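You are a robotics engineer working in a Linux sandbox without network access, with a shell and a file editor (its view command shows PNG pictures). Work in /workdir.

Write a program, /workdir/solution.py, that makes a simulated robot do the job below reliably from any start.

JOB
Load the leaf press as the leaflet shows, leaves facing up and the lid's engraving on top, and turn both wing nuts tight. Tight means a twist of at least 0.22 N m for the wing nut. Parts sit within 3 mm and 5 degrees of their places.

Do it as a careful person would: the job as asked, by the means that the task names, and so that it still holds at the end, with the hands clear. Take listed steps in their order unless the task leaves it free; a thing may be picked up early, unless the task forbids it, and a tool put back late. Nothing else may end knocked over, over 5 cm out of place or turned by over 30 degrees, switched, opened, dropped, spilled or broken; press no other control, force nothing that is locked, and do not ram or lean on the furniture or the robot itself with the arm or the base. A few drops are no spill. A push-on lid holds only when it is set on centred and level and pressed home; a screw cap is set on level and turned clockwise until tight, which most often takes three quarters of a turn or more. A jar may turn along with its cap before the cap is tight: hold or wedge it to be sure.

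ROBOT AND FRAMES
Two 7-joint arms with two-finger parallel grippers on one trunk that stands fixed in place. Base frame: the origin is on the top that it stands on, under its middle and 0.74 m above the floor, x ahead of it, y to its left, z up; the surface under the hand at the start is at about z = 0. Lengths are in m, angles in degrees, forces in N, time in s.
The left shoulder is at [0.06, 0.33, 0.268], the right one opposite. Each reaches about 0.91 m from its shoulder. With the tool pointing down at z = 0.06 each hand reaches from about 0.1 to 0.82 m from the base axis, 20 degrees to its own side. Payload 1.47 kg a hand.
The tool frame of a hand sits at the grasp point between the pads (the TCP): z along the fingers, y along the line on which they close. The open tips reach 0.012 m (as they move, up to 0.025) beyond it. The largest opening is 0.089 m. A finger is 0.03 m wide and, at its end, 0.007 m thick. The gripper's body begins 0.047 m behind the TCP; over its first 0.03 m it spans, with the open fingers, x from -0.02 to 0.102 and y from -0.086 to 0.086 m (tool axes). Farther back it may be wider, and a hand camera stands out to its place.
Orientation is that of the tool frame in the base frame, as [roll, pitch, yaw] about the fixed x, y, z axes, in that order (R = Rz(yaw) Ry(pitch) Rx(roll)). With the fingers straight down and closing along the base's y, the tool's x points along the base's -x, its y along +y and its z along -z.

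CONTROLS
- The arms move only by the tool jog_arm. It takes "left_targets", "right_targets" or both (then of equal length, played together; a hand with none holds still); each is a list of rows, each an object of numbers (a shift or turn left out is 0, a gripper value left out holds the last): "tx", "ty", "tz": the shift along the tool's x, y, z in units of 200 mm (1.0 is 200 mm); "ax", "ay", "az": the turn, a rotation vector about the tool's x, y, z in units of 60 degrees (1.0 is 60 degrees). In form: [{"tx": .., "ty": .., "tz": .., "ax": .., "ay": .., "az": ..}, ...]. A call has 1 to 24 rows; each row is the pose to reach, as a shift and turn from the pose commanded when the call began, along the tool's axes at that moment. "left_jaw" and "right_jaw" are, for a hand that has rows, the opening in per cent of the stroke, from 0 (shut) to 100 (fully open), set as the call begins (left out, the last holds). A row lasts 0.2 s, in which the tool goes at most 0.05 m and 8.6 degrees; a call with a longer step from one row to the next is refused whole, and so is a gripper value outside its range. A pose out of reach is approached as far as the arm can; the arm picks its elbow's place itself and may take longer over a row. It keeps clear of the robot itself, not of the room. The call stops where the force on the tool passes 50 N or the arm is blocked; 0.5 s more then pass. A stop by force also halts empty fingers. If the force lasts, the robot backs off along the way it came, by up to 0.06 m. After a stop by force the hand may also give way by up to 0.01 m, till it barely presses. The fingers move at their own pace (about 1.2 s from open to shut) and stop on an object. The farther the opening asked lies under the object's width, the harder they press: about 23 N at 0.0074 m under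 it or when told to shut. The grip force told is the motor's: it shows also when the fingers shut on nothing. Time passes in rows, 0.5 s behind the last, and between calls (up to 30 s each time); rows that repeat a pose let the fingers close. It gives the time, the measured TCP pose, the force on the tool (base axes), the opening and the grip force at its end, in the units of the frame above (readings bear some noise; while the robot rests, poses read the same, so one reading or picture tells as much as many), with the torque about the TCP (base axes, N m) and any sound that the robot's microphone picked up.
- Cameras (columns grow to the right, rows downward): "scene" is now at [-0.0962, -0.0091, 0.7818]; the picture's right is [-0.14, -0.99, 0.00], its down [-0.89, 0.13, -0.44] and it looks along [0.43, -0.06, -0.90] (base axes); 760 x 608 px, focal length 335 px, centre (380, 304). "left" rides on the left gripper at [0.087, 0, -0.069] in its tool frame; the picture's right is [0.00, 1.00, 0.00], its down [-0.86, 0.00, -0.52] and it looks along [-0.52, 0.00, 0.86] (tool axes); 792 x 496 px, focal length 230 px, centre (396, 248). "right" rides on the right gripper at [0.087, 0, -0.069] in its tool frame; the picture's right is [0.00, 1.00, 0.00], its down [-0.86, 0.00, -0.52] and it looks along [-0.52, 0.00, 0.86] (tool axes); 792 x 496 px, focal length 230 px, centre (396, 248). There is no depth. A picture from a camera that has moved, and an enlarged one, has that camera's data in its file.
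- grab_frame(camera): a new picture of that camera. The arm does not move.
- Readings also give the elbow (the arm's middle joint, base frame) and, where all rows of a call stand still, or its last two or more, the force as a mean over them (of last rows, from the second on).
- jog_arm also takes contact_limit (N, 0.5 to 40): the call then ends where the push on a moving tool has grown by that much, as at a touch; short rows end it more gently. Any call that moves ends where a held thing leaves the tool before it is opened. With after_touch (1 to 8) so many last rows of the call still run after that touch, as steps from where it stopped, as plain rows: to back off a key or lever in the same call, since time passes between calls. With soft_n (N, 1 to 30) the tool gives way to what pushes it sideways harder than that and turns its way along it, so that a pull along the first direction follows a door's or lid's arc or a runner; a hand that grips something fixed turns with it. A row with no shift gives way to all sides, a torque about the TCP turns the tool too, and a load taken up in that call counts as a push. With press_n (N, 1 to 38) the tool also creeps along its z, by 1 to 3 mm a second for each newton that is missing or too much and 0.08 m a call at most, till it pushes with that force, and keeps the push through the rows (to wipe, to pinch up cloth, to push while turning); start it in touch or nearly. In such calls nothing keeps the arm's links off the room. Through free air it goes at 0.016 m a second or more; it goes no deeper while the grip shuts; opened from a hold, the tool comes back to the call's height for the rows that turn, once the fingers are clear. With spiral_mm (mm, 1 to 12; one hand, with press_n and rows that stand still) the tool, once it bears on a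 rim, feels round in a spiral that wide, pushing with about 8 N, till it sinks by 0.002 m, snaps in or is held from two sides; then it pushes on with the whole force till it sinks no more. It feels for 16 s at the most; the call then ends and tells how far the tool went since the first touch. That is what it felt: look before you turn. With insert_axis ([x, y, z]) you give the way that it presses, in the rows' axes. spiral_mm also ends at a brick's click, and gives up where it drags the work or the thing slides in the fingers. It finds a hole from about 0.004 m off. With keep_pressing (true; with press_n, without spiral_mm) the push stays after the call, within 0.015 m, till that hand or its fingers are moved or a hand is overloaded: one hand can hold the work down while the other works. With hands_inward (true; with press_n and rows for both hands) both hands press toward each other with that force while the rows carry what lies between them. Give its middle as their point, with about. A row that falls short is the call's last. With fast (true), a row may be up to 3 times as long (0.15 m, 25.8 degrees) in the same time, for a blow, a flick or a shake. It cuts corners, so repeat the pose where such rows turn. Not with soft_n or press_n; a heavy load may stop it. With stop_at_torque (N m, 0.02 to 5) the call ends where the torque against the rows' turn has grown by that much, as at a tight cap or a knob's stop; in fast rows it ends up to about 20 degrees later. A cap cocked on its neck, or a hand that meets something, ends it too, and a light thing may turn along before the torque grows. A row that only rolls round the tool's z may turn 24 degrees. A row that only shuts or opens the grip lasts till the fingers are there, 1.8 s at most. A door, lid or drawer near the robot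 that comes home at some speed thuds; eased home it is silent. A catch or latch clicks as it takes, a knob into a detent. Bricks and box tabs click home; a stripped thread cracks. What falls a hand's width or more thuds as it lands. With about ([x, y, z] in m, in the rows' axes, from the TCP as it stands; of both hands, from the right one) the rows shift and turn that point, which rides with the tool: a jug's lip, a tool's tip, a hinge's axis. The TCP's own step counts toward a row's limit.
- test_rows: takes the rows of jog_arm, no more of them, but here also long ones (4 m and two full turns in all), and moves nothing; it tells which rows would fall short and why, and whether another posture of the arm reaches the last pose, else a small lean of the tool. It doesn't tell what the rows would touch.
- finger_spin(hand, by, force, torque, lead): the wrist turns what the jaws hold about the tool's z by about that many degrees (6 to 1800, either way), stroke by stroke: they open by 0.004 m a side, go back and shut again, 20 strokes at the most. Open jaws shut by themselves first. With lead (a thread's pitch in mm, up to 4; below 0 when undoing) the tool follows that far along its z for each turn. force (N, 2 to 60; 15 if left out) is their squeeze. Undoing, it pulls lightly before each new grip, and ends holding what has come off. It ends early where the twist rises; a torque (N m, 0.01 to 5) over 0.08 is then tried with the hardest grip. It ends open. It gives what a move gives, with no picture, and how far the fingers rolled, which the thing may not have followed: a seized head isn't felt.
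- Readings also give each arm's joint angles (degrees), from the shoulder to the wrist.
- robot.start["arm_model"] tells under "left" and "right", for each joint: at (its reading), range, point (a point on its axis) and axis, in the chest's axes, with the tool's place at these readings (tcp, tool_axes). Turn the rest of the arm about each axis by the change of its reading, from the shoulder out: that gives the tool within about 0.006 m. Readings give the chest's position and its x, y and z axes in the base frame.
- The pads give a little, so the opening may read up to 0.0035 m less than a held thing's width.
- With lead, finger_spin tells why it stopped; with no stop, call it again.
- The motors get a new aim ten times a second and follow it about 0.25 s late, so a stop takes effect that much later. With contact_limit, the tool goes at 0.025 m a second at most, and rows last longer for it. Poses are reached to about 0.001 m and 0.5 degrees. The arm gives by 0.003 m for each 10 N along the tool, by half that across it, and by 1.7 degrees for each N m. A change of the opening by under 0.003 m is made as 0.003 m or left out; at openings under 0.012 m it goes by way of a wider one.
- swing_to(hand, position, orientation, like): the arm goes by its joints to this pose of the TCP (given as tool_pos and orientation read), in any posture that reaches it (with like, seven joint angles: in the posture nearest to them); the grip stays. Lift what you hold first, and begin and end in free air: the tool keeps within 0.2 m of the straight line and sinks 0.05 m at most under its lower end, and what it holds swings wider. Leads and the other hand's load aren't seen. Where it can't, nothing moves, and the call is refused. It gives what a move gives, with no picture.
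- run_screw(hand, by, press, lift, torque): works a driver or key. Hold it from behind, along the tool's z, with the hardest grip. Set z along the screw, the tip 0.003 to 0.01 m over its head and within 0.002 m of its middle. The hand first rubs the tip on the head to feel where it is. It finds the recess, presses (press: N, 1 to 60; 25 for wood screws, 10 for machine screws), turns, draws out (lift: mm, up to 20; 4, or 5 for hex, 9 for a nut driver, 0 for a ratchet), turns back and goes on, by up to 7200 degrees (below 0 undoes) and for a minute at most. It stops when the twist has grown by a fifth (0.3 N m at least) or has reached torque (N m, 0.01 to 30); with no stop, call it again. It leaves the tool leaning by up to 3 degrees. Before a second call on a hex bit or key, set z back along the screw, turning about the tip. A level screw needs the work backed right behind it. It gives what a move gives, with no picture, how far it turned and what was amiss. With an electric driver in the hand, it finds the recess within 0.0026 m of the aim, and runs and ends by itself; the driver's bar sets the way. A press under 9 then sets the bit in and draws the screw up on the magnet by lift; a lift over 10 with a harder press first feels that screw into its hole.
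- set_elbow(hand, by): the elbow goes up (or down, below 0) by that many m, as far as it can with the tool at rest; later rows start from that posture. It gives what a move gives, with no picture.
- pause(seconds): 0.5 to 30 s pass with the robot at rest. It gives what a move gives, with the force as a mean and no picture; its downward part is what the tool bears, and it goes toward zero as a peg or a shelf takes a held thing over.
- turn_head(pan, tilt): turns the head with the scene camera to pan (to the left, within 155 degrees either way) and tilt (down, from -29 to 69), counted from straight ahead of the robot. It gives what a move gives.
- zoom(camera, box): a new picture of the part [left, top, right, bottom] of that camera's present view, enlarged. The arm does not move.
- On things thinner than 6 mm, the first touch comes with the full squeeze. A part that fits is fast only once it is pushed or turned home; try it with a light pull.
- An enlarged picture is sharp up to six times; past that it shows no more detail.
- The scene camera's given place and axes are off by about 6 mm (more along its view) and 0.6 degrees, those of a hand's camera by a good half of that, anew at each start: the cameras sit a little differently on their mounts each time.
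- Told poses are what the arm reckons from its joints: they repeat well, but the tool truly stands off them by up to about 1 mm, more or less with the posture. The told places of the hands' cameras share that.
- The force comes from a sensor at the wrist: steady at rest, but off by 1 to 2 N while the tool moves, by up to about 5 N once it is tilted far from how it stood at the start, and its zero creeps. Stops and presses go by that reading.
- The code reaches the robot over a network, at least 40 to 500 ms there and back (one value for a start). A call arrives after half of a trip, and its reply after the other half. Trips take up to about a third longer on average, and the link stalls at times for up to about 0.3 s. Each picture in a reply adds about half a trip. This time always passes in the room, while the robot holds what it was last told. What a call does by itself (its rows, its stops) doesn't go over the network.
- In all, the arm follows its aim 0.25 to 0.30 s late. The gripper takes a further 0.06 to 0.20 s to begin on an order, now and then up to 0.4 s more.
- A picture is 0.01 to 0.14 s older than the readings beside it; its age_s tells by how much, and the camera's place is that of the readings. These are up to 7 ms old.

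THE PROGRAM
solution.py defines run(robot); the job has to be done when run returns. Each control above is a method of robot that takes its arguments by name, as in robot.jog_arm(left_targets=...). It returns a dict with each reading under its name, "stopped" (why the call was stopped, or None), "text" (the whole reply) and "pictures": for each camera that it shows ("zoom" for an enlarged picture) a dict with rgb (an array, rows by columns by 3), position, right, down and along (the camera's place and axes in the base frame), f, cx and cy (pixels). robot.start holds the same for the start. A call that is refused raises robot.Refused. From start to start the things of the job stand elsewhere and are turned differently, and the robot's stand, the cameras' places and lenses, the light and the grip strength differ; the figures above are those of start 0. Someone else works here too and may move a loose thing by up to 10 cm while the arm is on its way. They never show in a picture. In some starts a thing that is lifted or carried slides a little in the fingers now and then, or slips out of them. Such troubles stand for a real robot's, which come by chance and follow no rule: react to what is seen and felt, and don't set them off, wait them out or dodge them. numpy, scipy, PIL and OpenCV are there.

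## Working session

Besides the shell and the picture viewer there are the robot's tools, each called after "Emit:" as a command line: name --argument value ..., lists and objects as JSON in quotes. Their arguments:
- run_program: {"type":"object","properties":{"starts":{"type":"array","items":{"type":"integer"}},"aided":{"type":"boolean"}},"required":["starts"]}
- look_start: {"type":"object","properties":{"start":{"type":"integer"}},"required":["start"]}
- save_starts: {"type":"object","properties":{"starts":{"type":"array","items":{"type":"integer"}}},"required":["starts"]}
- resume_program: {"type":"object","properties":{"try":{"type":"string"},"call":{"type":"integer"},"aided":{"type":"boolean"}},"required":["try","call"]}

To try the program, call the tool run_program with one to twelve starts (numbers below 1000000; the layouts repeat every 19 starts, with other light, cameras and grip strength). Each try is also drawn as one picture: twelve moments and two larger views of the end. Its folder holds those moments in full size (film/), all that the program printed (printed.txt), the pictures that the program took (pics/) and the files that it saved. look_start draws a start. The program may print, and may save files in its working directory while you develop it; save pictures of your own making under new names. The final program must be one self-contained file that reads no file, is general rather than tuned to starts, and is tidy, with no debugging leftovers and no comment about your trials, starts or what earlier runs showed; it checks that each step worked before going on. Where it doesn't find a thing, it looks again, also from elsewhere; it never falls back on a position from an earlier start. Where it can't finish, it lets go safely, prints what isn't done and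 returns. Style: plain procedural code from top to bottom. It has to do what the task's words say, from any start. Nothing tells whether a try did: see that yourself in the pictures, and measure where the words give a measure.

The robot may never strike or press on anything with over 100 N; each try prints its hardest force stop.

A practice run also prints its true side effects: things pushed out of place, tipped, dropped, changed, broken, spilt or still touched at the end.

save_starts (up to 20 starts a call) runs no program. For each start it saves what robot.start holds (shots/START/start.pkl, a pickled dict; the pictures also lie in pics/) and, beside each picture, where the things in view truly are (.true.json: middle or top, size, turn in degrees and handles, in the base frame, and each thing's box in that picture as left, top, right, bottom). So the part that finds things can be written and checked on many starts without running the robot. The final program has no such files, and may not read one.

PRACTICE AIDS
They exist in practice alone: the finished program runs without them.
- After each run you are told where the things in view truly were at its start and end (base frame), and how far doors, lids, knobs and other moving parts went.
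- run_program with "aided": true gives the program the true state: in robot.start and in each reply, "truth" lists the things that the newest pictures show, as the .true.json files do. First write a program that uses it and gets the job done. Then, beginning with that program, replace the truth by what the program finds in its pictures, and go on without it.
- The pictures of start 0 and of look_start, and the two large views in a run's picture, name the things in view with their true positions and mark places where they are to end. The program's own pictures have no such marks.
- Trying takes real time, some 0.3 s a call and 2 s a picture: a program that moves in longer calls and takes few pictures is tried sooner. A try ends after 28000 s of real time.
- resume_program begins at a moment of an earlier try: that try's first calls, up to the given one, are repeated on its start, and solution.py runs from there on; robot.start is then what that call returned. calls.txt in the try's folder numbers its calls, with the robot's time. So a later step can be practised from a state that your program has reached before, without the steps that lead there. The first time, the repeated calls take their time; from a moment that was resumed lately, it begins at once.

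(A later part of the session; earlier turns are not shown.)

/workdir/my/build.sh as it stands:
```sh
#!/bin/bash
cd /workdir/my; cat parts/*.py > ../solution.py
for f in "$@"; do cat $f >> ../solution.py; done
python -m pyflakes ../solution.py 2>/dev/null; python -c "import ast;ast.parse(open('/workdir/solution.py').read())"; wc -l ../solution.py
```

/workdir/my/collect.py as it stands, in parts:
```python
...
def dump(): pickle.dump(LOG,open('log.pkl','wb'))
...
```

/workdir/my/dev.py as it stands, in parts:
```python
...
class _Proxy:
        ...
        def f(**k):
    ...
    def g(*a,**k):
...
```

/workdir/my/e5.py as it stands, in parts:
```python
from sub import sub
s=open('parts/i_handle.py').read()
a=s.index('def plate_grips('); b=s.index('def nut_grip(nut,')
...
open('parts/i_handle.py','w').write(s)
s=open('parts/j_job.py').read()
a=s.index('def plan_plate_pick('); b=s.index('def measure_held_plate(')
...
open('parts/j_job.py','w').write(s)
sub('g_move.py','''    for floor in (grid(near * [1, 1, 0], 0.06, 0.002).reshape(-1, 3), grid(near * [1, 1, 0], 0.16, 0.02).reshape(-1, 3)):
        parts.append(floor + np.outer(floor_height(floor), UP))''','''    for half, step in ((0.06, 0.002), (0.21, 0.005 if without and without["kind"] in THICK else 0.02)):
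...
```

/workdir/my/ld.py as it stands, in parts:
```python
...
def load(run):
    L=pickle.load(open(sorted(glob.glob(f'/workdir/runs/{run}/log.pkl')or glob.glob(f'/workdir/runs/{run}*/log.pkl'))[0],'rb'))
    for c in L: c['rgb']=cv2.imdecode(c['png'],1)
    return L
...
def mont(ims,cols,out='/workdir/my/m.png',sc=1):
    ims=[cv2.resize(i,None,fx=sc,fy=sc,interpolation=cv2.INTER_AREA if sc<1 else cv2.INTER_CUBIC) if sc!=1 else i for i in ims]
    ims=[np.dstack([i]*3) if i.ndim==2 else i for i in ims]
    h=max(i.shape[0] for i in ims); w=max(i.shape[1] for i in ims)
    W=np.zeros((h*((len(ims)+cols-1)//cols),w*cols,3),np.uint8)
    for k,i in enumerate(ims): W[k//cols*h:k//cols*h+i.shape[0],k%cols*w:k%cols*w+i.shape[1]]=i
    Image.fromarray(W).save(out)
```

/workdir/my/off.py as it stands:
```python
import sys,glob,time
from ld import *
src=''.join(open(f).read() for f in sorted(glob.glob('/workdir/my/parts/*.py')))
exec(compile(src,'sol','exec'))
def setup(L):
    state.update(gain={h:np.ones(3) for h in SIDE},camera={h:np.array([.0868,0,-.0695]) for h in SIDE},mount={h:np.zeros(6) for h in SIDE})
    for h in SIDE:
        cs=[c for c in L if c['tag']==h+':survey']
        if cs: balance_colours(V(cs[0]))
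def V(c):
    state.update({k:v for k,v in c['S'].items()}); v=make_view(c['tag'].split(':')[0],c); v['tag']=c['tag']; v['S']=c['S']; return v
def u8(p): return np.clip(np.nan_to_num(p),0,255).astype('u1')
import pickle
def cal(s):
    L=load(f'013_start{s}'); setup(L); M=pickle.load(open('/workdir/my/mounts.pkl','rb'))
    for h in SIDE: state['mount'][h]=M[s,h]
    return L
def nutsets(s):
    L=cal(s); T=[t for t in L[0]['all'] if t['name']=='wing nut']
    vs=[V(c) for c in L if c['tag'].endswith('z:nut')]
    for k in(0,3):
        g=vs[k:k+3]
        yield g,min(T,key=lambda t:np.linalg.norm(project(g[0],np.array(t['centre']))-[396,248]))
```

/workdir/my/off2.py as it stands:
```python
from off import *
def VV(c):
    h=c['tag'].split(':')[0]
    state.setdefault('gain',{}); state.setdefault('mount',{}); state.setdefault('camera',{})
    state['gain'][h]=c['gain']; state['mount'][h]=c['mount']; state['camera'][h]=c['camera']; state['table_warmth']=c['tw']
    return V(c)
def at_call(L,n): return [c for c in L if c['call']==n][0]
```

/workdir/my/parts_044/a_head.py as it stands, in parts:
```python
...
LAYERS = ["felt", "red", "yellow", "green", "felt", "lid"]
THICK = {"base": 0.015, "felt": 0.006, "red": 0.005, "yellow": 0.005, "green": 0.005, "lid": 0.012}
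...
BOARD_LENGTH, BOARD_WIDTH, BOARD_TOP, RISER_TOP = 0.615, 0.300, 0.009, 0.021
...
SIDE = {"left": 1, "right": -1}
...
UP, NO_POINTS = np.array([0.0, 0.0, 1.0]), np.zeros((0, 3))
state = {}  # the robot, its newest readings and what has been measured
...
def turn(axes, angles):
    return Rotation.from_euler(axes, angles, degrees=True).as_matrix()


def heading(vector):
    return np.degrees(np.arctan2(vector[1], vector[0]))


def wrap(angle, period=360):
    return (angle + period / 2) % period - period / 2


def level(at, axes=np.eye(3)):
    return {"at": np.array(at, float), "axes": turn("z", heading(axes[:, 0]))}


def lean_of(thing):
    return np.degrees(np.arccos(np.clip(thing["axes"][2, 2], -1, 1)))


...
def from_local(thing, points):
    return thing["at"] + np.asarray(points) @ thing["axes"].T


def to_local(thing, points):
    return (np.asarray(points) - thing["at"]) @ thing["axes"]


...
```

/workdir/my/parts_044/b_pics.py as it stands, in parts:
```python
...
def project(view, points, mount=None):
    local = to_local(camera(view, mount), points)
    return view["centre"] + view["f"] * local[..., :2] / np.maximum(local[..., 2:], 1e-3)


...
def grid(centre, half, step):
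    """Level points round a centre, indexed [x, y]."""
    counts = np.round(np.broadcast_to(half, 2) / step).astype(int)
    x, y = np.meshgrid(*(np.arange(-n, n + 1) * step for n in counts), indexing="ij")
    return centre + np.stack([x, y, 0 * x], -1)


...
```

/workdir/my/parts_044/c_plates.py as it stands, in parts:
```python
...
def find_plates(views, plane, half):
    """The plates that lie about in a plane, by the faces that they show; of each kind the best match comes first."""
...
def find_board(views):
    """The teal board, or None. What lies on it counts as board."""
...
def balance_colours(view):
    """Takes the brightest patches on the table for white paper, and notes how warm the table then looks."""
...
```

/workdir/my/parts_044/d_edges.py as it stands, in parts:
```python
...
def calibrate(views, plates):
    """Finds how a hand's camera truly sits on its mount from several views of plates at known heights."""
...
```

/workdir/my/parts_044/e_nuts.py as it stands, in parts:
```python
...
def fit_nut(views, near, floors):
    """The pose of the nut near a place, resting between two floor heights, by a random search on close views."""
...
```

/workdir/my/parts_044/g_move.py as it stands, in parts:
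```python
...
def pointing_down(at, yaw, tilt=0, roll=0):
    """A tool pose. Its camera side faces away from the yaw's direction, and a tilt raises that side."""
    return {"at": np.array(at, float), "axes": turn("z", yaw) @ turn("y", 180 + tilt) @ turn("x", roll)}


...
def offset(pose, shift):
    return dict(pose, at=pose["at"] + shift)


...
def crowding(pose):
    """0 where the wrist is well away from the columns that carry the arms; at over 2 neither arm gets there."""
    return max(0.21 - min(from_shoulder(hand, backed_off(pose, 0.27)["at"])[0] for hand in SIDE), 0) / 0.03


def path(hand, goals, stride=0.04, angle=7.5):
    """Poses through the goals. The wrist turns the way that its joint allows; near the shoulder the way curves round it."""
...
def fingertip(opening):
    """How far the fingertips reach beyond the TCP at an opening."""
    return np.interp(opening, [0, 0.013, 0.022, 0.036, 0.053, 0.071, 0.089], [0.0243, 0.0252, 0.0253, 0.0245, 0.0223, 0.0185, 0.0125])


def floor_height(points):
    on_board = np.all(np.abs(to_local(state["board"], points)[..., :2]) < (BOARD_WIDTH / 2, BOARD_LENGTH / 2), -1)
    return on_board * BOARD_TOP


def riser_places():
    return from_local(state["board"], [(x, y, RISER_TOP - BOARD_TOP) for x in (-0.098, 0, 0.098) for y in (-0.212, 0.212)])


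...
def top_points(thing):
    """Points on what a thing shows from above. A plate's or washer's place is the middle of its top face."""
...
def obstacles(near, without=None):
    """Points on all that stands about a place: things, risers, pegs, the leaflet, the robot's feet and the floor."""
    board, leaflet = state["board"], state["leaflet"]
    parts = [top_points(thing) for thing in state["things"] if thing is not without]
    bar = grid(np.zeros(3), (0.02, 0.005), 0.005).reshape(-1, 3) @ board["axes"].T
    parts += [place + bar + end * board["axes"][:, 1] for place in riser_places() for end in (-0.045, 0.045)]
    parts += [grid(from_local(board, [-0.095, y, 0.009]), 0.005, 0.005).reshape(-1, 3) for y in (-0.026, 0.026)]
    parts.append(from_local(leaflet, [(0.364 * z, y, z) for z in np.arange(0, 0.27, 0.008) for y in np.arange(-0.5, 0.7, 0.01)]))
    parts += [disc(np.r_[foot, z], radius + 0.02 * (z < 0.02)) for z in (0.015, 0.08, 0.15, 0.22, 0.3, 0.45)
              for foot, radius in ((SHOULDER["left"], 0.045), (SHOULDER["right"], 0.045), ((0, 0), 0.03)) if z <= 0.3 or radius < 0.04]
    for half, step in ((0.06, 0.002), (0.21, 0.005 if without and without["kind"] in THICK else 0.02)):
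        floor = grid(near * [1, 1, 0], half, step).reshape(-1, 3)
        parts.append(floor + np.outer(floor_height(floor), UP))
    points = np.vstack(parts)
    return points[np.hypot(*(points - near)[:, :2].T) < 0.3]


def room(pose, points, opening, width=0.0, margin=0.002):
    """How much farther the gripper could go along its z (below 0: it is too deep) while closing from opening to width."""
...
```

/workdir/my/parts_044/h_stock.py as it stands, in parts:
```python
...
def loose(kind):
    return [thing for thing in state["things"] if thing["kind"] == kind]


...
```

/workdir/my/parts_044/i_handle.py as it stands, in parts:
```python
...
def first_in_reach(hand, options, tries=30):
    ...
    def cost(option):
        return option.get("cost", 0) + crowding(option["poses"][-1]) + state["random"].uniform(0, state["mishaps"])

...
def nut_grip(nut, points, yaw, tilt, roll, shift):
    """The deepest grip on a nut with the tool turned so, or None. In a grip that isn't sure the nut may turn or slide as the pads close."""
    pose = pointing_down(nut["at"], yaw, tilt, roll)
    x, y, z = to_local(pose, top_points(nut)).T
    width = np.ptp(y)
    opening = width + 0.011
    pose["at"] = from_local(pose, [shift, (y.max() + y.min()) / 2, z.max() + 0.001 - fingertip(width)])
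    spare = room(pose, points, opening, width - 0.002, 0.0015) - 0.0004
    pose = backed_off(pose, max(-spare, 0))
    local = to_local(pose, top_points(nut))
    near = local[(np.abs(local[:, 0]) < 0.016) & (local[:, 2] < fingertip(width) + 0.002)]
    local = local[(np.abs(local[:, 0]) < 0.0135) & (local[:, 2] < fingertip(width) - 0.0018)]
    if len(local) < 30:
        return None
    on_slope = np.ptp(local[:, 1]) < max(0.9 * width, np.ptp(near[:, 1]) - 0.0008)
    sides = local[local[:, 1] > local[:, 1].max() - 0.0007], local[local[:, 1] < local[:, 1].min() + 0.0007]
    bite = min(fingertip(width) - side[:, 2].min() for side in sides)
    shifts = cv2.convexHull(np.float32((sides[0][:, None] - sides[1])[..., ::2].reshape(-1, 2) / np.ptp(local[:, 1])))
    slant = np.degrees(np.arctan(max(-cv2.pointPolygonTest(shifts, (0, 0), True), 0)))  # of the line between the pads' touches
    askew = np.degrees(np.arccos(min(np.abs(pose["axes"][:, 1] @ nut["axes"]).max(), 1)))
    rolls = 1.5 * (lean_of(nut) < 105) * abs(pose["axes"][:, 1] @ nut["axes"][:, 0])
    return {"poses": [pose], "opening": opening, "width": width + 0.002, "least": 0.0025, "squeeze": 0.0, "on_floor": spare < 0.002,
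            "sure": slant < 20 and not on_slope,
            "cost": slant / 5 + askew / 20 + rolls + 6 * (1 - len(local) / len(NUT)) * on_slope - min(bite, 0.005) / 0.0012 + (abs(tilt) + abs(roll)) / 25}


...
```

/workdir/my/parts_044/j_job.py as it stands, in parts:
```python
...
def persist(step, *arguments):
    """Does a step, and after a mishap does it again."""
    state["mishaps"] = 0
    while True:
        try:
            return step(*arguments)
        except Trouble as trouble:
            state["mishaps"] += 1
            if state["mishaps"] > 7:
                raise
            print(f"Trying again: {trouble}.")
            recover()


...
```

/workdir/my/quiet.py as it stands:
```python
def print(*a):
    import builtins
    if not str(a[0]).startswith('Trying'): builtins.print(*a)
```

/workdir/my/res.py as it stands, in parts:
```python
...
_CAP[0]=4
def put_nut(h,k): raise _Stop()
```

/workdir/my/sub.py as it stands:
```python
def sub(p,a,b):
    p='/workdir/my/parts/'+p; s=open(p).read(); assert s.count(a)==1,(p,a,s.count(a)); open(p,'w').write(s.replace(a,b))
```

```bash
cd /workdir/my && python - <<'E'
from sub import sub
sub('g_move.py','''    for half, step in ((0.06, 0.002), (0.21, 0.005 if without and without["kind"] in THICK else 0.02)):
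        floor = grid(near * [1, 1, 0], half, step).reshape(-1, 3)
        parts.append(floor + np.outer(floor_height(floor), UP))
''','''    parts += [floor_points(near, 0.06, 0.002), floor_points(near, 0.21, 0.005 if without and without["kind"] in THICK else 0.02)]
''')
sub('g_move.py','''def riser_places():''','''def floor_points(near, half, step):
    """A grid on the table and the board. The points just beside the board are moved onto its rim."""
    table, corner = grid(near * [1, 1, 0], half, step).reshape(-1, 3), np.array([BOARD_WIDTH, BOARD_LENGTH, 0]) * 0.4999
    on_board = from_local(state["board"], np.clip(to_local(state["board"], table), -corner, corner))
    return np.where(np.linalg.norm((on_board - table)[:, :2], axis=1, keepdims=True) < step, on_board, table)


def riser_places():''')
sub('i_handle.py','''    spare = room(pose, points, opening, width - 0.002, 0.0015) - 0.0004
''','''    margin = (0.0015, 0.003, 0.0005)[state["mishaps"] % 3]  # a finger may have caught on something, or there was no room
    spare = room(pose, points, opening, width - 0.002, margin) - 0.0004
''')
sub('j_job.py','if state["mishaps"] > 7:','if state["mishaps"] > 10:')
sub('i_handle.py','state["random"].uniform(0, state["mishaps"])','state["random"].uniform(0, min(state["mishaps"], 6))')
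E
cat > t64.py <<'E'
from off2 import *
import os
def grips_of(nut):
    points, span, grips = obstacles(nut["at"], nut), heading(nut["axes"][:, 0]), []
    for change, tilt, roll in product(range(0, 360, 15), (0, -12, 15, -24, 30, -34, 45), (0, -13, 13, -26, 26)):
        found = [nut_grip(nut, points, span + change, tilt, roll, shift) for shift in (0, -0.005, 0.005, -0.009, 0.009, 0.012 * np.sign(tilt))]
        for grip in sorted(filter(None, found), key=lambda grip: (not grip["sure"], grip["cost"]))[:1]:
            tight = room(grip["poses"][0], points, grip["opening"], grip["opening"] - 0.006, 0.004) < -0.004
            grips.append(dict(grip, cost=grip["cost"] + 1.5 * tight,tight=tight,k=(wrap(span+change),tilt,roll)))
    return [dict(g,cost=g['cost']+crowding(g['poses'][0])) for g in grips if crowding(g['poses'][0])<2]
def show(tag,nut):
    for m in (0,1,2):
        state['mishaps']=m; G=grips_of(nut); G.sort(key=lambda g:(not g['sure'],g['cost']))
        print(tag,m,np.round(nut['at']*1e3),round(lean_of(nut)),len(G),sum(g['sure'] for g in G),[(np.round(g['k']).astype(int).tolist(),round(float(g['cost']),1),int(g['tight']),round(float(g['poses'][0]['at'][2])*1e3)) for g in G[:3]],flush=True)
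L=load('049_start122'); state.update(pickle.load(open('/workdir/runs/046_start122/state_573.pkl','rb')))
nut=fit_nut([VV(c) for c in L[2:5]],np.array([.166,-.213,.011]),(0,.009)); state['things']=state['things'][:1]; show('122',nut)
for d in sorted(glob.glob('/workdir/runs/04[34]_start*')):
    sts=sorted(glob.glob(d+'/state_*.pkl'),key=lambda f:int(f.split('_')[-1][:-4]))
    S=pickle.load(open(sts[min(10,len(sts)-1)],'rb')); state.update(S)
    for nut in loose('nut'):
        x,y,_=to_local(state['board'],nut['at'])
        if abs(abs(x)-.15)<.022: show(os.path.basename(d),nut)
E
timeout 560 python t64.py
```

```text
122 0 [ 167. -213.    7.] 94 80 0 [([-177, 0, 0], 3.4, 0, 26), ([3, 0, 0], 3.4, 0, 26), ([-12, 30, -13], 3.6, 0, 34)]
122 1 [ 167. -213.    7.] 94 59 0 [([-177, 0, 0], 3.4, 0, 26), ([3, 0, 0], 3.4, 0, 26), ([153, 0, 0], 4.3, 0, 35)]
122 2 [ 167. -213.    7.] 94 104 6 [([-177, -12, 0], 3.5, 1, 28), ([-177, -12, 13], 4.1, 1, 33), ([3, 45, 0], 4.5, 1, 29)]
043_start77 0 [ 181. -278.   16.] 90 185 30 [([-115, -12, 0], -1.0, 0, 37), ([65, 30, 0], -0.8, 0, 39), ([-130, -12, 0], -0.1, 0, 37)]
043_start77 1 [ 181. -278.   16.] 90 147 17 [([-115, -12, 0], -1.0, 0, 37), ([65, 30, 0], -0.0, 0, 40), ([-130, -12, 0], 0.1, 0, 37)]
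043_start77 2 [ 181. -278.   16.] 90 206 34 [([65, 30, 0], -1.5, 0, 38), ([-115, -12, 0], -1.0, 0, 37), ([65, 45, 0], -0.4, 0, 37)]
043_start79 0 [135. -31.   7.] 90 79 11 [([178, 0, 0], 1.3, 0, 26), ([178, -12, 0], 1.9, 0, 28), ([-2, 15, 0], 2.0, 0, 29)]
043_start79 1 [135. -31.   7.] 90 55 9 [([178, 0, 0], 1.3, 0, 26), ([178, -12, 0], 1.9, 0, 29), ([-167, 0, 0], 2.0, 0, 25)]
043_start79 2 [135. -31.   7.] 90 108 13 [([178, -12, 0], 1.9, 0, 28), ([-2, 15, 0], 2.0, 0, 29), ([178, 0, 13], 2.5, 0, 31)]
043_start83 0 [159. 124.   7.] 90 101 29 [([12, 15, 0], -2.1, 0, 28), ([177, -12, 0], -1.2, 0, 28), ([-168, 0, 0], -1.2, 1, 25)]
043_start83 1 [159. 124.   7.] 90 55 19 [([-168, -12, 0], -2.2, 0, 28), ([12, 15, 0], -2.1, 0, 29), ([-3, 0, 0], -1.7, 0, 25)]
043_start83 2 [159. 124.   7.] 90 129 39 [([177, -12, 0], -1.2, 0, 28), ([-168, 0, 0], -1.2, 1, 25), ([12, 0, 0], -1.2, 1, 25)]
043_start87 0 [451. -20.  16.] 90 159 27 [([95, 0, 0], -4.2, 0, 35), ([-85, 0, 0], -4.2, 0, 35), ([5, 0, 0], -2.7, 0, 34)]
043_start87 1 [451. -20.  16.] 90 121 19 [([95, 0, 0], -4.2, 0, 35), ([-85, 0, 0], -4.2, 0, 35), ([5, 0, 0], -2.7, 0, 34)]
043_start87 2 [451. -20.  16.] 90 180 28 [([95, 0, 0], -4.2, 0, 35), ([-85, 0, 0], -4.2, 0, 35), ([5, 0, 0], -2.7, 0, 34)]
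043_start90 0 [ 465. -164.   16.] 90 214 57 [([50, 0, 0], -4.2, 0, 35), ([-40, 0, 0], -2.7, 0, 34), ([-55, 0, 0], -1.7, 0, 34)]
043_start90 1 [ 465. -164.   16.] 90 177 44 [([50, 0, 0], -4.2, 0, 35), ([-40, 0, 0], -2.7, 0, 34), ([-55, 0, 0], -1.7, 0, 34)]
043_start90 2 [ 465. -164.   16.] 90 225 67 [([50, 0, 0], -4.2, 0, 35), ([-40, 0, 0], -2.7, 0, 34), ([-55, 0, 0], -1.7, 0, 34)]
043_start90 0 [ 172. -306.    8.] 150 96 0 [([-159, -12, 0], 3.1, 0, 37), ([21, 30, 0], 3.2, 0, 39), ([-159, -24, 0], 3.2, 0, 39)]
043_start90 1 [ 172. -306.    8.] 150 65 0 [([-159, -24, 0], 2.9, 0, 39), ([-159, -12, 0], 3.4, 0, 37), ([21, 30, 0], 4.0, 0, 40)]
043_start90 2 [ 172. -306.    8.] 150 122 1 [([111, -24, 0], 1.2, 0, 39), ([-159, -24, 0], 2.8, 0, 38), ([-159, -12, 0], 3.3, 0, 37)]
044_start100 0 [ 474. -169.    8.] 86 97 5 [([52, -24, -13], 0.9, 0, 35), ([52, -12, -13], 1.5, 0, 34), ([-128, 30, 13], 1.5, 0, 35)]
044_start100 1 [ 474. -169.    8.] 86 61 3 [([52, -12, -13], 1.0, 0, 34), ([52, -24, -13], 1.7, 0, 36), ([37, -12, -13], 3.3, 0, 35)]
044_start100 2 [ 474. -169.    8.] 86 124 11 [([52, -12, -13], 1.1, 0, 33), ([52, -24, -13], 1.8, 0, 34), ([-128, 45, 13], 2.0, 0, 35)]
044_start103 0 [ 467. -165.   16.] 90 161 37 [([65, 0, 0], -4.2, 0, 35), ([-25, 0, 0], -2.7, 0, 34), ([-10, 0, 0], -1.7, 0, 34)]
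044_start103 1 [ 467. -165.   16.] 90 113 29 [([65, 0, 0], -4.2, 0, 35), ([-25, 0, 0], -2.7, 0, 34), ([-10, 0, 0], -1.7, 0, 34)]
044_start103 2 [ 467. -165.   16.] 90 179 41 [([65, 0, 0], -4.2, 0, 35), ([-25, 0, 0], -2.7, 0, 34), ([-10, 0, 0], -1.7, 0, 34)]
044_start103 0 [ 169. -214.    9.] 105 144 5 [([-166, 0, 0], 3.6, 0, 34), ([-1, 0, 0], 4.9, 0, 35), ([179, 0, 0], 4.9, 0, 35)]
044_start103 1 [ 169. -214.    9.] 105 112 3 [([-166, 0, 0], 3.6, 0, 34), ([-1, 0, 0], 4.9, 0, 35), ([179, 0, 0], 4.9, 0, 35)]
044_start103 2 [ 169. -214.    9.] 105 174 6 [([-166, 0, 0], 3.6, 0, 34), ([-1, 0, 0], 4.9, 0, 35), ([179, 0, 0], 4.9, 0, 35)]
044_start104 0 [ 487. -115.    5.] 117 14 2 [([1, 0, 0], 2.5, 0, 25), ([1, -12, 0], 3.3, 0, 28), ([31, 0, 0], 3.5, 0, 34)]
044_start104 1 [ 487. -115.    5.] 117 10 1 [([1, 0, 0], 2.5, 0, 25), ([31, 0, 0], 3.5, 0, 34), ([16, 0, 0], 4.2, 0, 34)]
044_start104 2 [ 487. -115.    5.] 117 20 2 [([1, 0, 0], 2.5, 0, 25), ([1, -12, 0], 3.3, 0, 28), ([31, 0, 0], 3.5, 0, 34)]
044_start109 0 [ 466. -166.   16.] 90 210 55 [([50, 0, 0], -4.2, 0, 35), ([-40, 0, 0], -2.7, 0, 34), ([-25, 0, 0], -1.7, 0, 34)]
044_start109 1 [ 466. -166.   16.] 90 172 40 [([50, 0, 0], -4.2, 0, 35), ([-40, 0, 0], -2.7, 0, 34), ([-25, 0, 0], -1.7, 0, 34)]
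044_start109 2 [ 466. -166.   16.] 90 223 63 [([50, 0, 0], -4.2, 0, 35), ([-40, 0, 0], -2.7, 0, 34), ([-25, 0, 0], -1.7, 0, 34)]
044_start109 0 [ 172. -306.    7.] 149 73 0 [([-159, -24, 0], 2.9, 0, 39), ([-159, -12, 0], 3.2, 0, 37), ([21, 30, 0], 3.7, 0, 39)]
044_start109 1 [ 172. -306.    7.] 149 51 0 [([-159, -24, 0], 3.4, 0, 39), ([-159, -12, 0], 3.7, 0, 37), ([-144, -24, 0], 4.0, 0, 39)]
044_start109 2 [ 172. -306.    7.] 149 93 0 [([21, 30, 0], 3.1, 0, 38), ([-159, -24, 0], 3.3, 0, 38), ([-159, -12, 0], 3.6, 0, 37)]
044_start111 0 [ 490. -195.    5.] 117 23 2 [([-6, 0, 0], -0.9, 1, 25), ([-6, -12, 0], 0.5, 0, 28), ([-21, 0, 0], 3.5, 0, 34)]
044_start111 1 [ 490. -195.    5.] 117 12 0 [([-21, 0, 0], 3.5, 0, 34), ([-6, -12, 0], 3.6, 0, 28), ([-6, 0, 0], 4.2, 0, 34)]
044_start111 2 [ 490. -195.    5.] 117 37 3 [([-6, 0, 0], -0.9, 1, 25), ([-6, -12, 0], 0.5, 0, 28), ([9, -12, 0], 4.7, 1, 28)]
044_start113 0 [ 109. -231.    7.] 90 40 14 [([-141, 0, -13], 0.8, 0, 31), ([-36, -34, 0], 1.3, 0, 30), ([144, 45, 0], 1.5, 0, 30)]
044_start113 1 [ 109. -231.    7.] 90 27 9 [([144, 45, 0], 1.3, 0, 31), ([-141, 0, -13], 1.4, 0, 31), ([9, 0, 13], 4.4, 0, 31)]
044_start113 2 [ 109. -231.    7.] 90 55 15 [([-36, -34, 0], 0.7, 0, 29), ([144, 45, 0], 0.8, 0, 29), ([-141, 0, -13], 0.8, 0, 31)]
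044_start96 0 [ 182. -278.   16.] 90 185 27 [([-116, -12, 0], -1.0, 0, 37), ([64, 30, 0], -0.8, 0, 39), ([-131, -12, 0], -0.1, 0, 37)]
044_start96 1 [ 182. -278.   16.] 90 146 17 [([-116, -12, 0], -1.0, 0, 37), ([64, 30, 0], -0.0, 0, 40), ([-131, -12, 0], 0.0, 0, 37)]
044_start96 2 [ 182. -278.   16.] 90 210 34 [([64, 30, 0], -1.5, 0, 38), ([-116, -12, 0], -1.0, 0, 37), ([64, 45, 0], -0.4, 0, 37)]
044_start97 0 [466.  14.  16.] 90 205 77 [([3, 0, 0], -4.2, 0, 35), ([-87, 0, 0], -2.7, 0, 34), ([93, 0, 0], -2.7, 0, 34)]
044_start97 1 [466.  14.  16.] 90 166 63 [([3, 0, 0], -4.2, 0, 35), ([-87, 0, 0], -2.7, 0, 34), ([93, 0, 0], -2.7, 0, 34)]
044_start97 2 [466.  14.  16.] 90 237 91 [([3, 0, 0], -4.2, 0, 35), ([-87, 0, 0], -2.7, 0, 34), ([93, 0, 0], -2.7, 0, 34)]
044_start97 0 [483. -61.   8.] 93 36 0 [([16, 0, 0], 1.8, 0, 35), ([1, 0, 0], 2.3, 0, 35), ([16, -12, -13], 3.7, 0, 34)]
044_start97 1 [483. -61.   8.] 93 19 0 [([16, 0, 0], 1.8, 0, 35), ([1, 0, 0], 2.3, 0, 35), ([46, 0, 0], 4.1, 0, 35)]
044_start97 2 [483. -61.   8.] 93 46 1 [([166, 30, -13], 5.2, 1, 35), ([16, 0, 0], 1.8, 0, 35), ([1, 0, 0], 2.3, 0, 35)]
044_start98 0 [136. -32.   7.] 90 81 12 [([177, 0, 0], 1.3, 0, 26), ([177, -12, 0], 1.9, 0, 28), ([-3, 15, 0], 2.0, 0, 29)]
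044_start98 1 [136. -32.   7.] 90 55 9 [([177, 0, 0], 1.3, 0, 26), ([177, -12, 0], 1.9, 0, 29), ([-168, 0, 0], 2.0, 0, 25)]
044_start98 2 [136. -32.   7.] 90 106 12 [([177, -12, 0], 1.9, 0, 28), ([-3, 15, 0], 2.0, 0, 29), ([-168, -12, 0], 2.5, 0, 28)]
```

```bash
cd /workdir/my && sed -i 's/^def put_nut(h,k): raise _Stop()/def stand_up(n): raise _Stop()/' res.py && ./build.sh dev.py res.py
```

```text
2208 ../solution.py
```

Emit:
resume_program --try "045_start122" --call 569 --aided true

```text
start 122: the program ran to its end; ended at 1115 s after 65 calls; force stops 0; side effects: none; picture: runs/050_start122/film.png
truly, at the start (base frame, m): press base middle [0.363, -0.124, 0.041], turned -98.0 degrees; felt pad middle [0.405, 0.087, 0.024], turned -86.0 degrees; red leaf blotter middle [0.336, -0.343, 0.024], turned -86.0 degrees; yellow leaf blotter middle [0.21, 0.074, 0.024], turned -86.0 degrees; green leaf blotter middle [0.434, -0.336, 0.024], turned -86.0 degrees; felt pad middle [0.238, -0.349, 0.024], turned -86.0 degrees; press lid middle [0.308, 0.08, 0.027], turned -86.0 degrees; steel washer middle [0.225, -0.112, 0.02], turned -86.0 degrees; steel washer middle [0.229, -0.164, 0.02], turned -86.0 degrees; wing nut middle [0.168, -0.214, 0.01], turned -30.0 degrees; wing nut middle [0.467, -0.165, 0.015], turned -115.0 degrees; leaf press leaflet middle [0.61, -0.067, 0.133], turned -91.0 degrees; teal project board middle [0.322, -0.131, 0.011], turned -86.0 degrees; letter n block middle [0.4, 0.268, 0.021], turned -84.0 degrees; letter y block middle [0.325, 0.268, 0.021], turned -84.0 degrees; letter o block middle [0.4, 0.33, 0.021], turned -95.0 degrees
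truly, at the end (base frame, m): press base middle [0.375, -0.127, 0.041], turned -108.0 degrees; felt pad middle [0.375, -0.127, 0.048], turned -108.0 degrees; red leaf blotter middle [0.375, -0.126, 0.032], turned 72.0 degrees; yellow leaf blotter middle [0.376, -0.127, 0.037], turned -108.0 degrees; green leaf blotter middle [0.376, -0.126, 0.042], turned 72.0 degrees; felt pad middle [0.375, -0.126, 0.027], turned 72.0 degrees; press lid middle [0.375, -0.127, 0.057], turned -108.0 degrees; steel washer middle [0.354, -0.194, 0.064], turned -74.0 degrees; steel washer middle [0.396, -0.061, 0.065], turned -100.0 degrees; wing nut middle [0.296, -0.098, 0.015], turned 90.0 degrees; wing nut middle [0.353, -0.194, 0.076], turned -18.0 degrees; teal project board middle [0.322, -0.131, 0.011], turned -86.0 degrees; leaf press leaflet middle [0.61, -0.067, 0.133], turned -91.0 degrees; laundry tub middle [0.282, -0.87, 0.043], turned -90.0 degrees; letter y block middle [0.325, 0.268, 0.021], turned -84.0 degrees; letter n block middle [0.4, 0.268, 0.021], turned -84.0 degrees
DEV CAP
```

```bash
cd /workdir/runs/050_start122 && grep -v "examine\|find_bolt" trace.txt | cut -c1-200
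```

```text
 573    0.0 > load_nut 1
 578 1010.6   > fetch_nut left
 590 1026.3     = fit_nut score 158 nut [ 166.9 -213.4    6.8] yaw 152.2 lean 93.9 | err [ 0.9 -0.4] yaw -0.8 tilt 99 z [-0.005, 0.02]
 590 1026.3     > tip_over left nut
 590 1026.3     = tip_over False
 590 1026.3     > move_nut nut
 590 1026.3       = first_in_reach left none of 5
 590 1026.3       = first_in_reach right none of 5
 591 1026.3       grip left [ 158.  -215.9   25.6] [180.    0.    2.2] o 37.5 cost 1.768283750384573 sure False
 597 1047.1       = pick l nut [10.6 -0.  19.7] yaw -178 lean 0 o 0.0141 g 28.3
 598 1047.1       = first_in_reach left cost 0.3 crowd 0.0 of 180
 598 1047.1       = low_carry 0.063
 619 1085.4     = fit_nut score 158 nut [293.4 -99.1  15.6] yaw 89.4 lean 90.0 | err [-0.6  0.9] yaw -1.6 tilt 90 z [0.004, 0.027]
 619 1085.4     > tip_over left nut
 626 1101.3     = tip_over True
 638 1114.9     = fit_nut score 151 nut [296.3 -97.3  14.3] yaw 90.0 lean 117.0 | err [0.3 0.7] yaw -0.0 tilt 117 z [0.004, 0.025]
 638 1114.9 DEV CAP
 638 1114.9 END real 169 cpu 6
```

```bash
cd /workdir/runs && grep -n "lie flat" -B8 -A8 044_start98/trace.txt | cut -c1-190; cd 045_start131 && python - <<'E'
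import cv2,glob,numpy as np,json
fs=sorted(glob.glob('pics/*zoom.png'),key=lambda f:int(f.split('/')[1].split('_')[0]))
fs=[f for f in fs if int(f.split('/')[1].split('_')[0])>400 and json.load(open(f[:-4]+'.json'))['f']>600]
print(len(fs))
ims=[]
for f in fs[:80]:
    im=cv2.imread(f); im=cv2.resize(im[:,148:644],(150,150),interpolation=cv2.INTER_AREA); cv2.putText(im,f.split('/')[1][:3],(3,14),0,0.45,(0,0,255),1); ims.append(im)
ims+=[ims[0]*0]*(-len(ims)%10)
cv2.imwrite('/workdir/my/m.png',np.vstack([np.hstack(ims[i:i+10]) for i in range(0,len(ims),10)]))
E
```

```text
73- 277  445.6   = measure_held_plate [ 0.39  0.41 18.22] [  -0.4     0.05 -179.07]
74- 277  445.6   = find_bolt [0.36 2.88]
75- 282  453.7   = measure_held_plate [ 0.41  0.51 18.32] [  -1.5    -0.02 -179.08]
76- 282  453.7   = slip_over_bolts at [ 0.6 -0.2 -9.4]
77- 311  490.5   = leaning_fits 3 views
78- 312  490.5   = find_bolt [ 1.32 -0.6 ]
79- 313  490.5   = find_bolt [ 0.84 -0.96]
80- 313  490.5   = examine r base [ 330.4 -224.6   25.5] yaw 90.7 lean 2.6 | err [ 2.4 -0.6] yaw -0.3 tilt 0 z [0.009, 0.073]
81: 313  490.5   !! load_layer the felt doesn't lie flat
82- 313  490.5 > recover
83- 320  517.2 > load_layer 5
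84- 329  529.4   = find_bolt [ 0.6  -0.12]
85- 330  529.4   = find_bolt [0.24 0.12]
86- 330  529.4   = examine r base [ 327.3 -225.3   24. ] yaw 90.8 lean 0.0 | err [-0.7 -1.3] yaw -0.2 tilt 0 z [0.009, 0.073]
87- 330  529.4 > load_layer 6
88- 334  535.7   = examine ? lid [300.9 -17.   33. ] yaw 91.2 lean 0.0 | err [-0.1 -1. ] yaw -0.8 tilt 0 z [0.021, 0.033]
89- 342  548.9   = pick r lid [-0.1 -0.   8.1] yaw -89 lean 0 o 0.054 g 18.7
48
```

View /workdir/my/m.png

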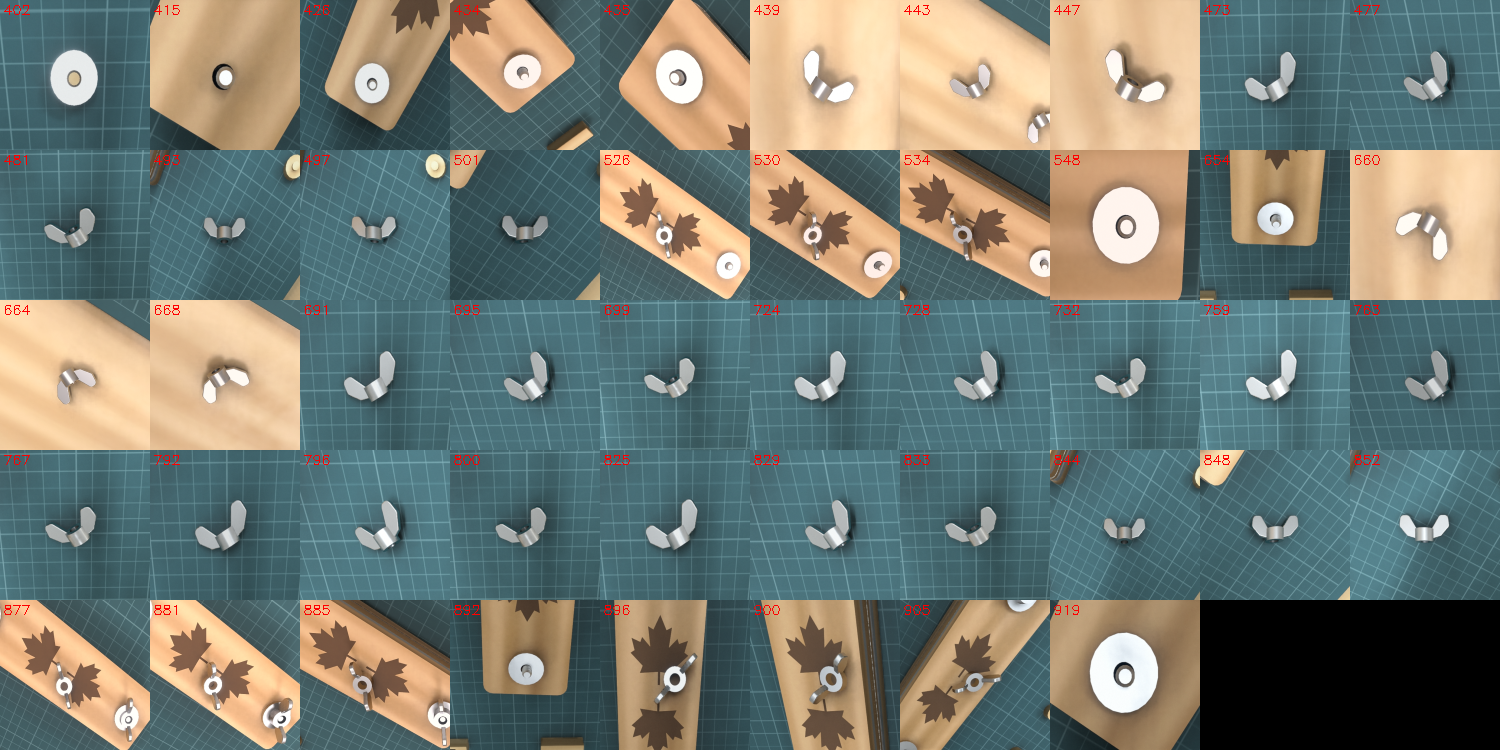

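```bash
cd /workdir/runs/045_start131 && python - <<'E'
import json,numpy as np
for n in (473,477,481,493,691,695,699,724,759,792,825,829,833,844):
    j=json.load(open(f'pics/{n}_zoom.json')); R=np.column_stack([j['right'],j['down'],j['along']])
    d=R@[(396-j['cx'])/j['f'],(248-j['cy'])/j['f'],1]; p=np.array(j['position']); q=p+d*(0.016-p[2])/d[2]
    print(n,np.round(p,3),np.round(q,3),round(np.hypot(q[0]-.06,q[1]-.33),3),round(np.degrees(np.arctan2(j['right'][1],j['right'][0]))))
E
awk '$1>=640 && $1<=815{printf "%s:%s:%s ",$1,$2,substr($4,1,4)}' calls.txt
```

```text
473 [ 0.274 -0.192  0.266] [ 0.275 -0.194  0.016] 0.566 180
477 [ 0.182 -0.192  0.266] [ 0.277 -0.194  0.016] 0.567 180
481 [ 0.275 -0.286  0.266] [ 0.274 -0.194  0.016] 0.566 180
493 [ 0.277 -0.192  0.266] [ 0.276 -0.198  0.016] 0.571 -150
691 [ 0.286 -0.191  0.266] [ 0.285 -0.193  0.016] 0.569 180
695 [ 0.192 -0.191  0.266] [ 0.288 -0.194  0.016] 0.571 180
699 [ 0.285 -0.285  0.266] [ 0.285 -0.193  0.016] 0.569 180
724 [ 0.287 -0.192  0.266] [ 0.286 -0.194  0.016] 0.57 180
759 [ 0.285 -0.192  0.265] [ 0.286 -0.194  0.016] 0.57 180
792 [ 0.287 -0.191  0.266] [ 0.286 -0.193  0.016] 0.57 180
825 [ 0.286 -0.192  0.266] [ 0.285 -0.193  0.016] 0.57 180
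829 [ 0.193 -0.19   0.267] [ 0.288 -0.193  0.016] 0.571 180
833 [ 0.286 -0.286  0.265] [ 0.285 -0.193  0.016] 0.57 180
844 [ 0.285 -0.192  0.266] [ 0.286 -0.198  0.016] 0.575 -150
640:1187.9:zoom 641:1195.6:jog_ 642:1196.6:swin 643:1196.9:test 644:1201.9:jog_ 645:1206.3:jog_ 646:1208.9:jog_ 647:1210.6:jog_ 648:1212.2:jog_ 649:1213.6:paus 650:1214.1:test 651:1215.6:jog_ 652:1217.2:jog_ 653:1218.5:jog_ 654:1221.6:jog_ 655:1222.8:jog_ 656:1224.0:jog_ 657:1225.6:jog_ 658:1227.5:jog_ 659:1232.5:jog_ 660:1233.6:swin 661:1233.9:test 662:1238.2:jog_ 663:1239.7:paus 664:1240.0:zoom 665:1240.5:test 666:1242.5:jog_ 667:1244.1:paus 668:1244.4:zoom 669:1245.0:test 670:1247.2:jog_ 671:1248.8:paus 672:1249.1:zoom 673:1256.6:jog_ 674:1257.8:swin 675:1258.1:test 676:1263.1:jog_ 677:1267.7:jog_ 678:1269.5:jog_ 679:1271.3:jog_ 680:1274.0:jog_ 681:1275.7:jog_ 682:1277.3:jog_ 683:1278.7:paus 684:1279.2:test 685:1280.6:jog_ 686:1282.3:jog_ 687:1283.5:jog_ 688:1286.7:jog_ 689:1287.9:jog_ 690:1289.4:jog_ 691:1290.8:jog_ 692:1292.8:jog_ 693:1297.6:jog_ 694:1298.7:swin 695:1299.0:test 696:1303.2:jog_ 697:1304.8:paus 698:1305.1:zoom 699:1305.6:test 700:1307.6:jog_ 701:1309.2:paus 702:1309.5:zoom 703:1310.0:test 704:1312.2:jog_ 705:1313.8:paus 706:1314.1:zoom 707:1321.8:jog_ 708:1322.9:swin 709:1323.2:test 710:1328.0:jog_ 711:1332.4:jog_ 712:1335.1:jog_ 713:1336.8:jog_ 714:1338.2:jog_ 715:1339.6:paus 716:1340.0:test 717:1341.5:jog_ 718:1343.1:jog_ 719:1344.4:jog_ 720:1347.3:jog_ 721:1348.6:jog_ 722:1350.0:jog_ 723:1351.5:jog_ 724:1353.3:jog_ 725:1358.2:jog_ 726:1359.2:swin 727:1359.6:test 728:1363.8:jog_ 729:1365.4:paus 730:1365.7:zoom 731:1366.2:test 732:1368.2:jog_ 733:1369.8:paus 734:1370.1:zoom 735:1370.6:test 736:1372.9:jog_ 737:1374.5:paus 738:1374.7:zoom 739:1382.4:jog_ 740:1383.5:swin 741:1383.8:test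 742:1388.6:jog_ 743:1393.0:jog_ 744:1395.7:jog_ 745:1397.3:jog_ 746:1399.0:jog_ 747:1400.3:paus 748:1400.8:test 749:1402.3:jog_ 750:1403.9:jog_ 751:1405.2:jog_ 752:1408.1:jog_ 753:1409.3:jog_ 754:1410.8:jog_ 755:1412.3:jog_ 756:1414.2:jog_ 757:1419.0:jog_ 758:1420.1:swin 759:1420.4:test 760:1424.6:jog_ 761:1426.2:paus 762:1426.5:zoom 763:1427.0:test 764:1429.0:jog_ 765:1430.6:paus 766:1430.9:zoom 767:1431.5:test 768:1433.7:jog_ 769:1435.3:paus 770:1435.5:zoom 771:1437.1:test 772:1439.9:jog_ 773:1443.9:jog_ 774:1445.1:jog_ 775:1448.2:jog_ 776:1449.6:jog_ 777:1451.2:jog_ 778:1451.6:test 779:1453.8:jog_ 780:1455.4:paus 781:1455.7:zoom 782:1456.2:test 783:1458.2:jog_ 784:1459.8:paus 785:1460.1:zoom 786:1460.7:test 787:1462.9:jog_ 788:1464.5:paus 789:1464.8:zoom 790:1466.3:test 791:1468.4:jog_ 792:1472.8:jog_ 793:1475.7:jog_ 794:1477.3:jog_ 795:1478.9:jog_ 796:1480.3:paus 797:1480.6:test 798:1482.4:jog_ 799:1484.5:jog_ 800:1488.4:jog_ 801:1490.8:jog_ 802:1494.1:jog_ 803:1495.3:jog_ 804:1496.8:jog_ 805:1498.4:jog_ 806:1502.2:jog_ 807:1503.6:jog_ 808:1508.9:jog_ 809:1510.0:swin 810:1510.3:test 811:1514.6:jog_ 812:1516.2:paus 813:1516.6:zoom 814:1517.2:test 815:1519.2:jog_ 
```

```bash
cd /workdir/my && cat > t65.py <<'E'
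from off2 import *
D='/workdir/runs/045_start131/pics/'
def PV(name,hand):
    j=json.load(open(D+name+'.json')); rgb=np.array(Image.open(D+name+'.png').convert('RGB'))
    return {"rgb":(rgb*state['gain'][hand]).astype(np.float32),"hand":hand,"f":j['f'],"centre":np.array([j['cx'],j['cy']]),"told_at":np.array(j['position']),"told_axes":np.column_stack([j['right'],j['down'],j['along']])}
state.update(gain={h:np.ones(3) for h in SIDE},mount={h:np.zeros(6) for h in SIDE},things=[],stack=0.039,nuts_on={0:2200},mishaps=0)
import os
for hand in SIDE:
    ns=sorted(int(f.split('_')[0]) for f in os.listdir(D) if f.endswith(hand+'.png'))[1:8]; print(ns)
    view=PV(f'{ns[0]:03d}_{hand}',hand); balance_colours(view); board=find_board([view]); state['board']=board
    places = riser_places()[(SIDE[hand] + 1) // 2::2]
    plates = [dict(plate, at=np.r_[plate["at"][:2], RISER_TOP + THICK[plate["kind"]]])
                  for plate in find_plates([view], level(places[1] + 0.006 * UP), (0.17, 0.14))
                  if plate["kind"] in LAYERS and np.hypot(*(places - plate["at"])[:, :2].T).min() < 0.02]
    print(hand,calibrate([PV(f'{n:03d}_{hand}',hand) for n in ns[1:]],plates),state['mount'][hand]*1e3)
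state['leaflet']=level([.55,-.28,0])
state['things']=[{'kind':'base','at':np.array([.367,-.286,.024]),'axes':turn('z',84)}]
pickle.dump(state,open('/tmp/s131.pkl','wb'))
ims=[]
for n0 in (473,691,724,759,792,825):
    vs=[PV(f'{n}_zoom','left') for n in (n0,n0+4,n0+8)]
    nut=fit_nut(vs,np.array([.275 if n0<500 else .286,-.194,.016]),(.009,.009)); print(n0,nut['at'],nut['score'],lean_of(nut),heading(nut['axes'][:,2]),top_points(nut)[:,2].min(),nut['axes'][2])
    yaw, floor = heading(nut["axes"][:, 2]), top_points(nut)[:, 2].min()
    outward, points = turn("z", yaw)[:, 0], obstacles(nut["at"], nut)
    start = np.r_[nut["at"][:2], floor + 0.012 + fingertip(0.02)] + 0.0165 * outward
    stroke = 0.009 * (0.9 * outward - UP)
    for pose in [pointing_down(start, yaw + flip) for flip in (180, 0)]: print('   ',room(pose, points, 0.02, 0.02), room(offset(pose, stroke), points, 0.02, 0.02))
    for v in vs:
        im=u8(v['rgb']).copy()
        for p in project(v,top_points(nut))[::3]: cv2.circle(im,tuple(int(q) for q in p),1,(255,0,0),-1)
        ims.append(im[100:400,246:546])
mont(ims,6,sc=.8)
E
python t65.py
```

```text
[11, 15, 19, 23, 27, 31, 35]
left 0.7767857142857143 [-0.757  -0.084  -2.0226  3.8029  0.4127 -0.8574]
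[44, 48, 52, 58, 62, 68, 72]
right 0.6433531746031745 [ 0.1745 -1.3267 -5.3551 -1.7437 -0.9962 -1.463 ]
473 [ 0.2759 -0.1928  0.0154] 157.44596378554394 91.11915234712662 -59.8032715466955 0.008859792498071548 [-0.2813  0.9594 -0.0195]
    0.011859792630201486 0.002859792630176855
    0.011859792630201486 0.002859792630176862
691 [ 0.2869 -0.1922  0.0154] 157.084271774594 90.05514209276002 -59.3225032462607 0.008807910523395662 [-0.2825  0.9593 -0.001 ]
    0.011807910655382 0.0028079106553506664
    0.011807910655382 0.0028079106553506733
724 [ 0.2869 -0.193   0.0156] 157.54869057972363 90.41973098521758 -59.312356112325084 0.008999535498286937 [-0.2886  0.9574 -0.0073]
    0.011999535630276299 0.002999535630244958
    0.011999535630276299 0.002999535630244965
759 [ 0.2864 -0.1932  0.0158] 157.75250702033983 90.75783253947499 -59.52265420816304 0.009208232754614857 [ 0.2865 -0.958  -0.0132]
    0.012208232886611183 0.0032082328865798565
    0.01220823288661119 0.0032082328865798634
792 [ 0.2868 -0.1926  0.0158] 157.44172971179447 91.75227819949862 -60.30343007738436 0.009266537281683616 [-0.2808  0.9593 -0.0306]
    0.01226653741367192 0.00326653741364729
    0.01226653741367192 0.0032665374136472934
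825 [ 0.2858 -0.1931  0.0156] 157.71032860472636 91.34073338767726 -59.25263618357148 0.009038650678905172 [ 0.2875 -0.9575 -0.0234]
    0.012038650810908057 0.003038650810876717
    0.012038650810908057 0.003038650810876724
```

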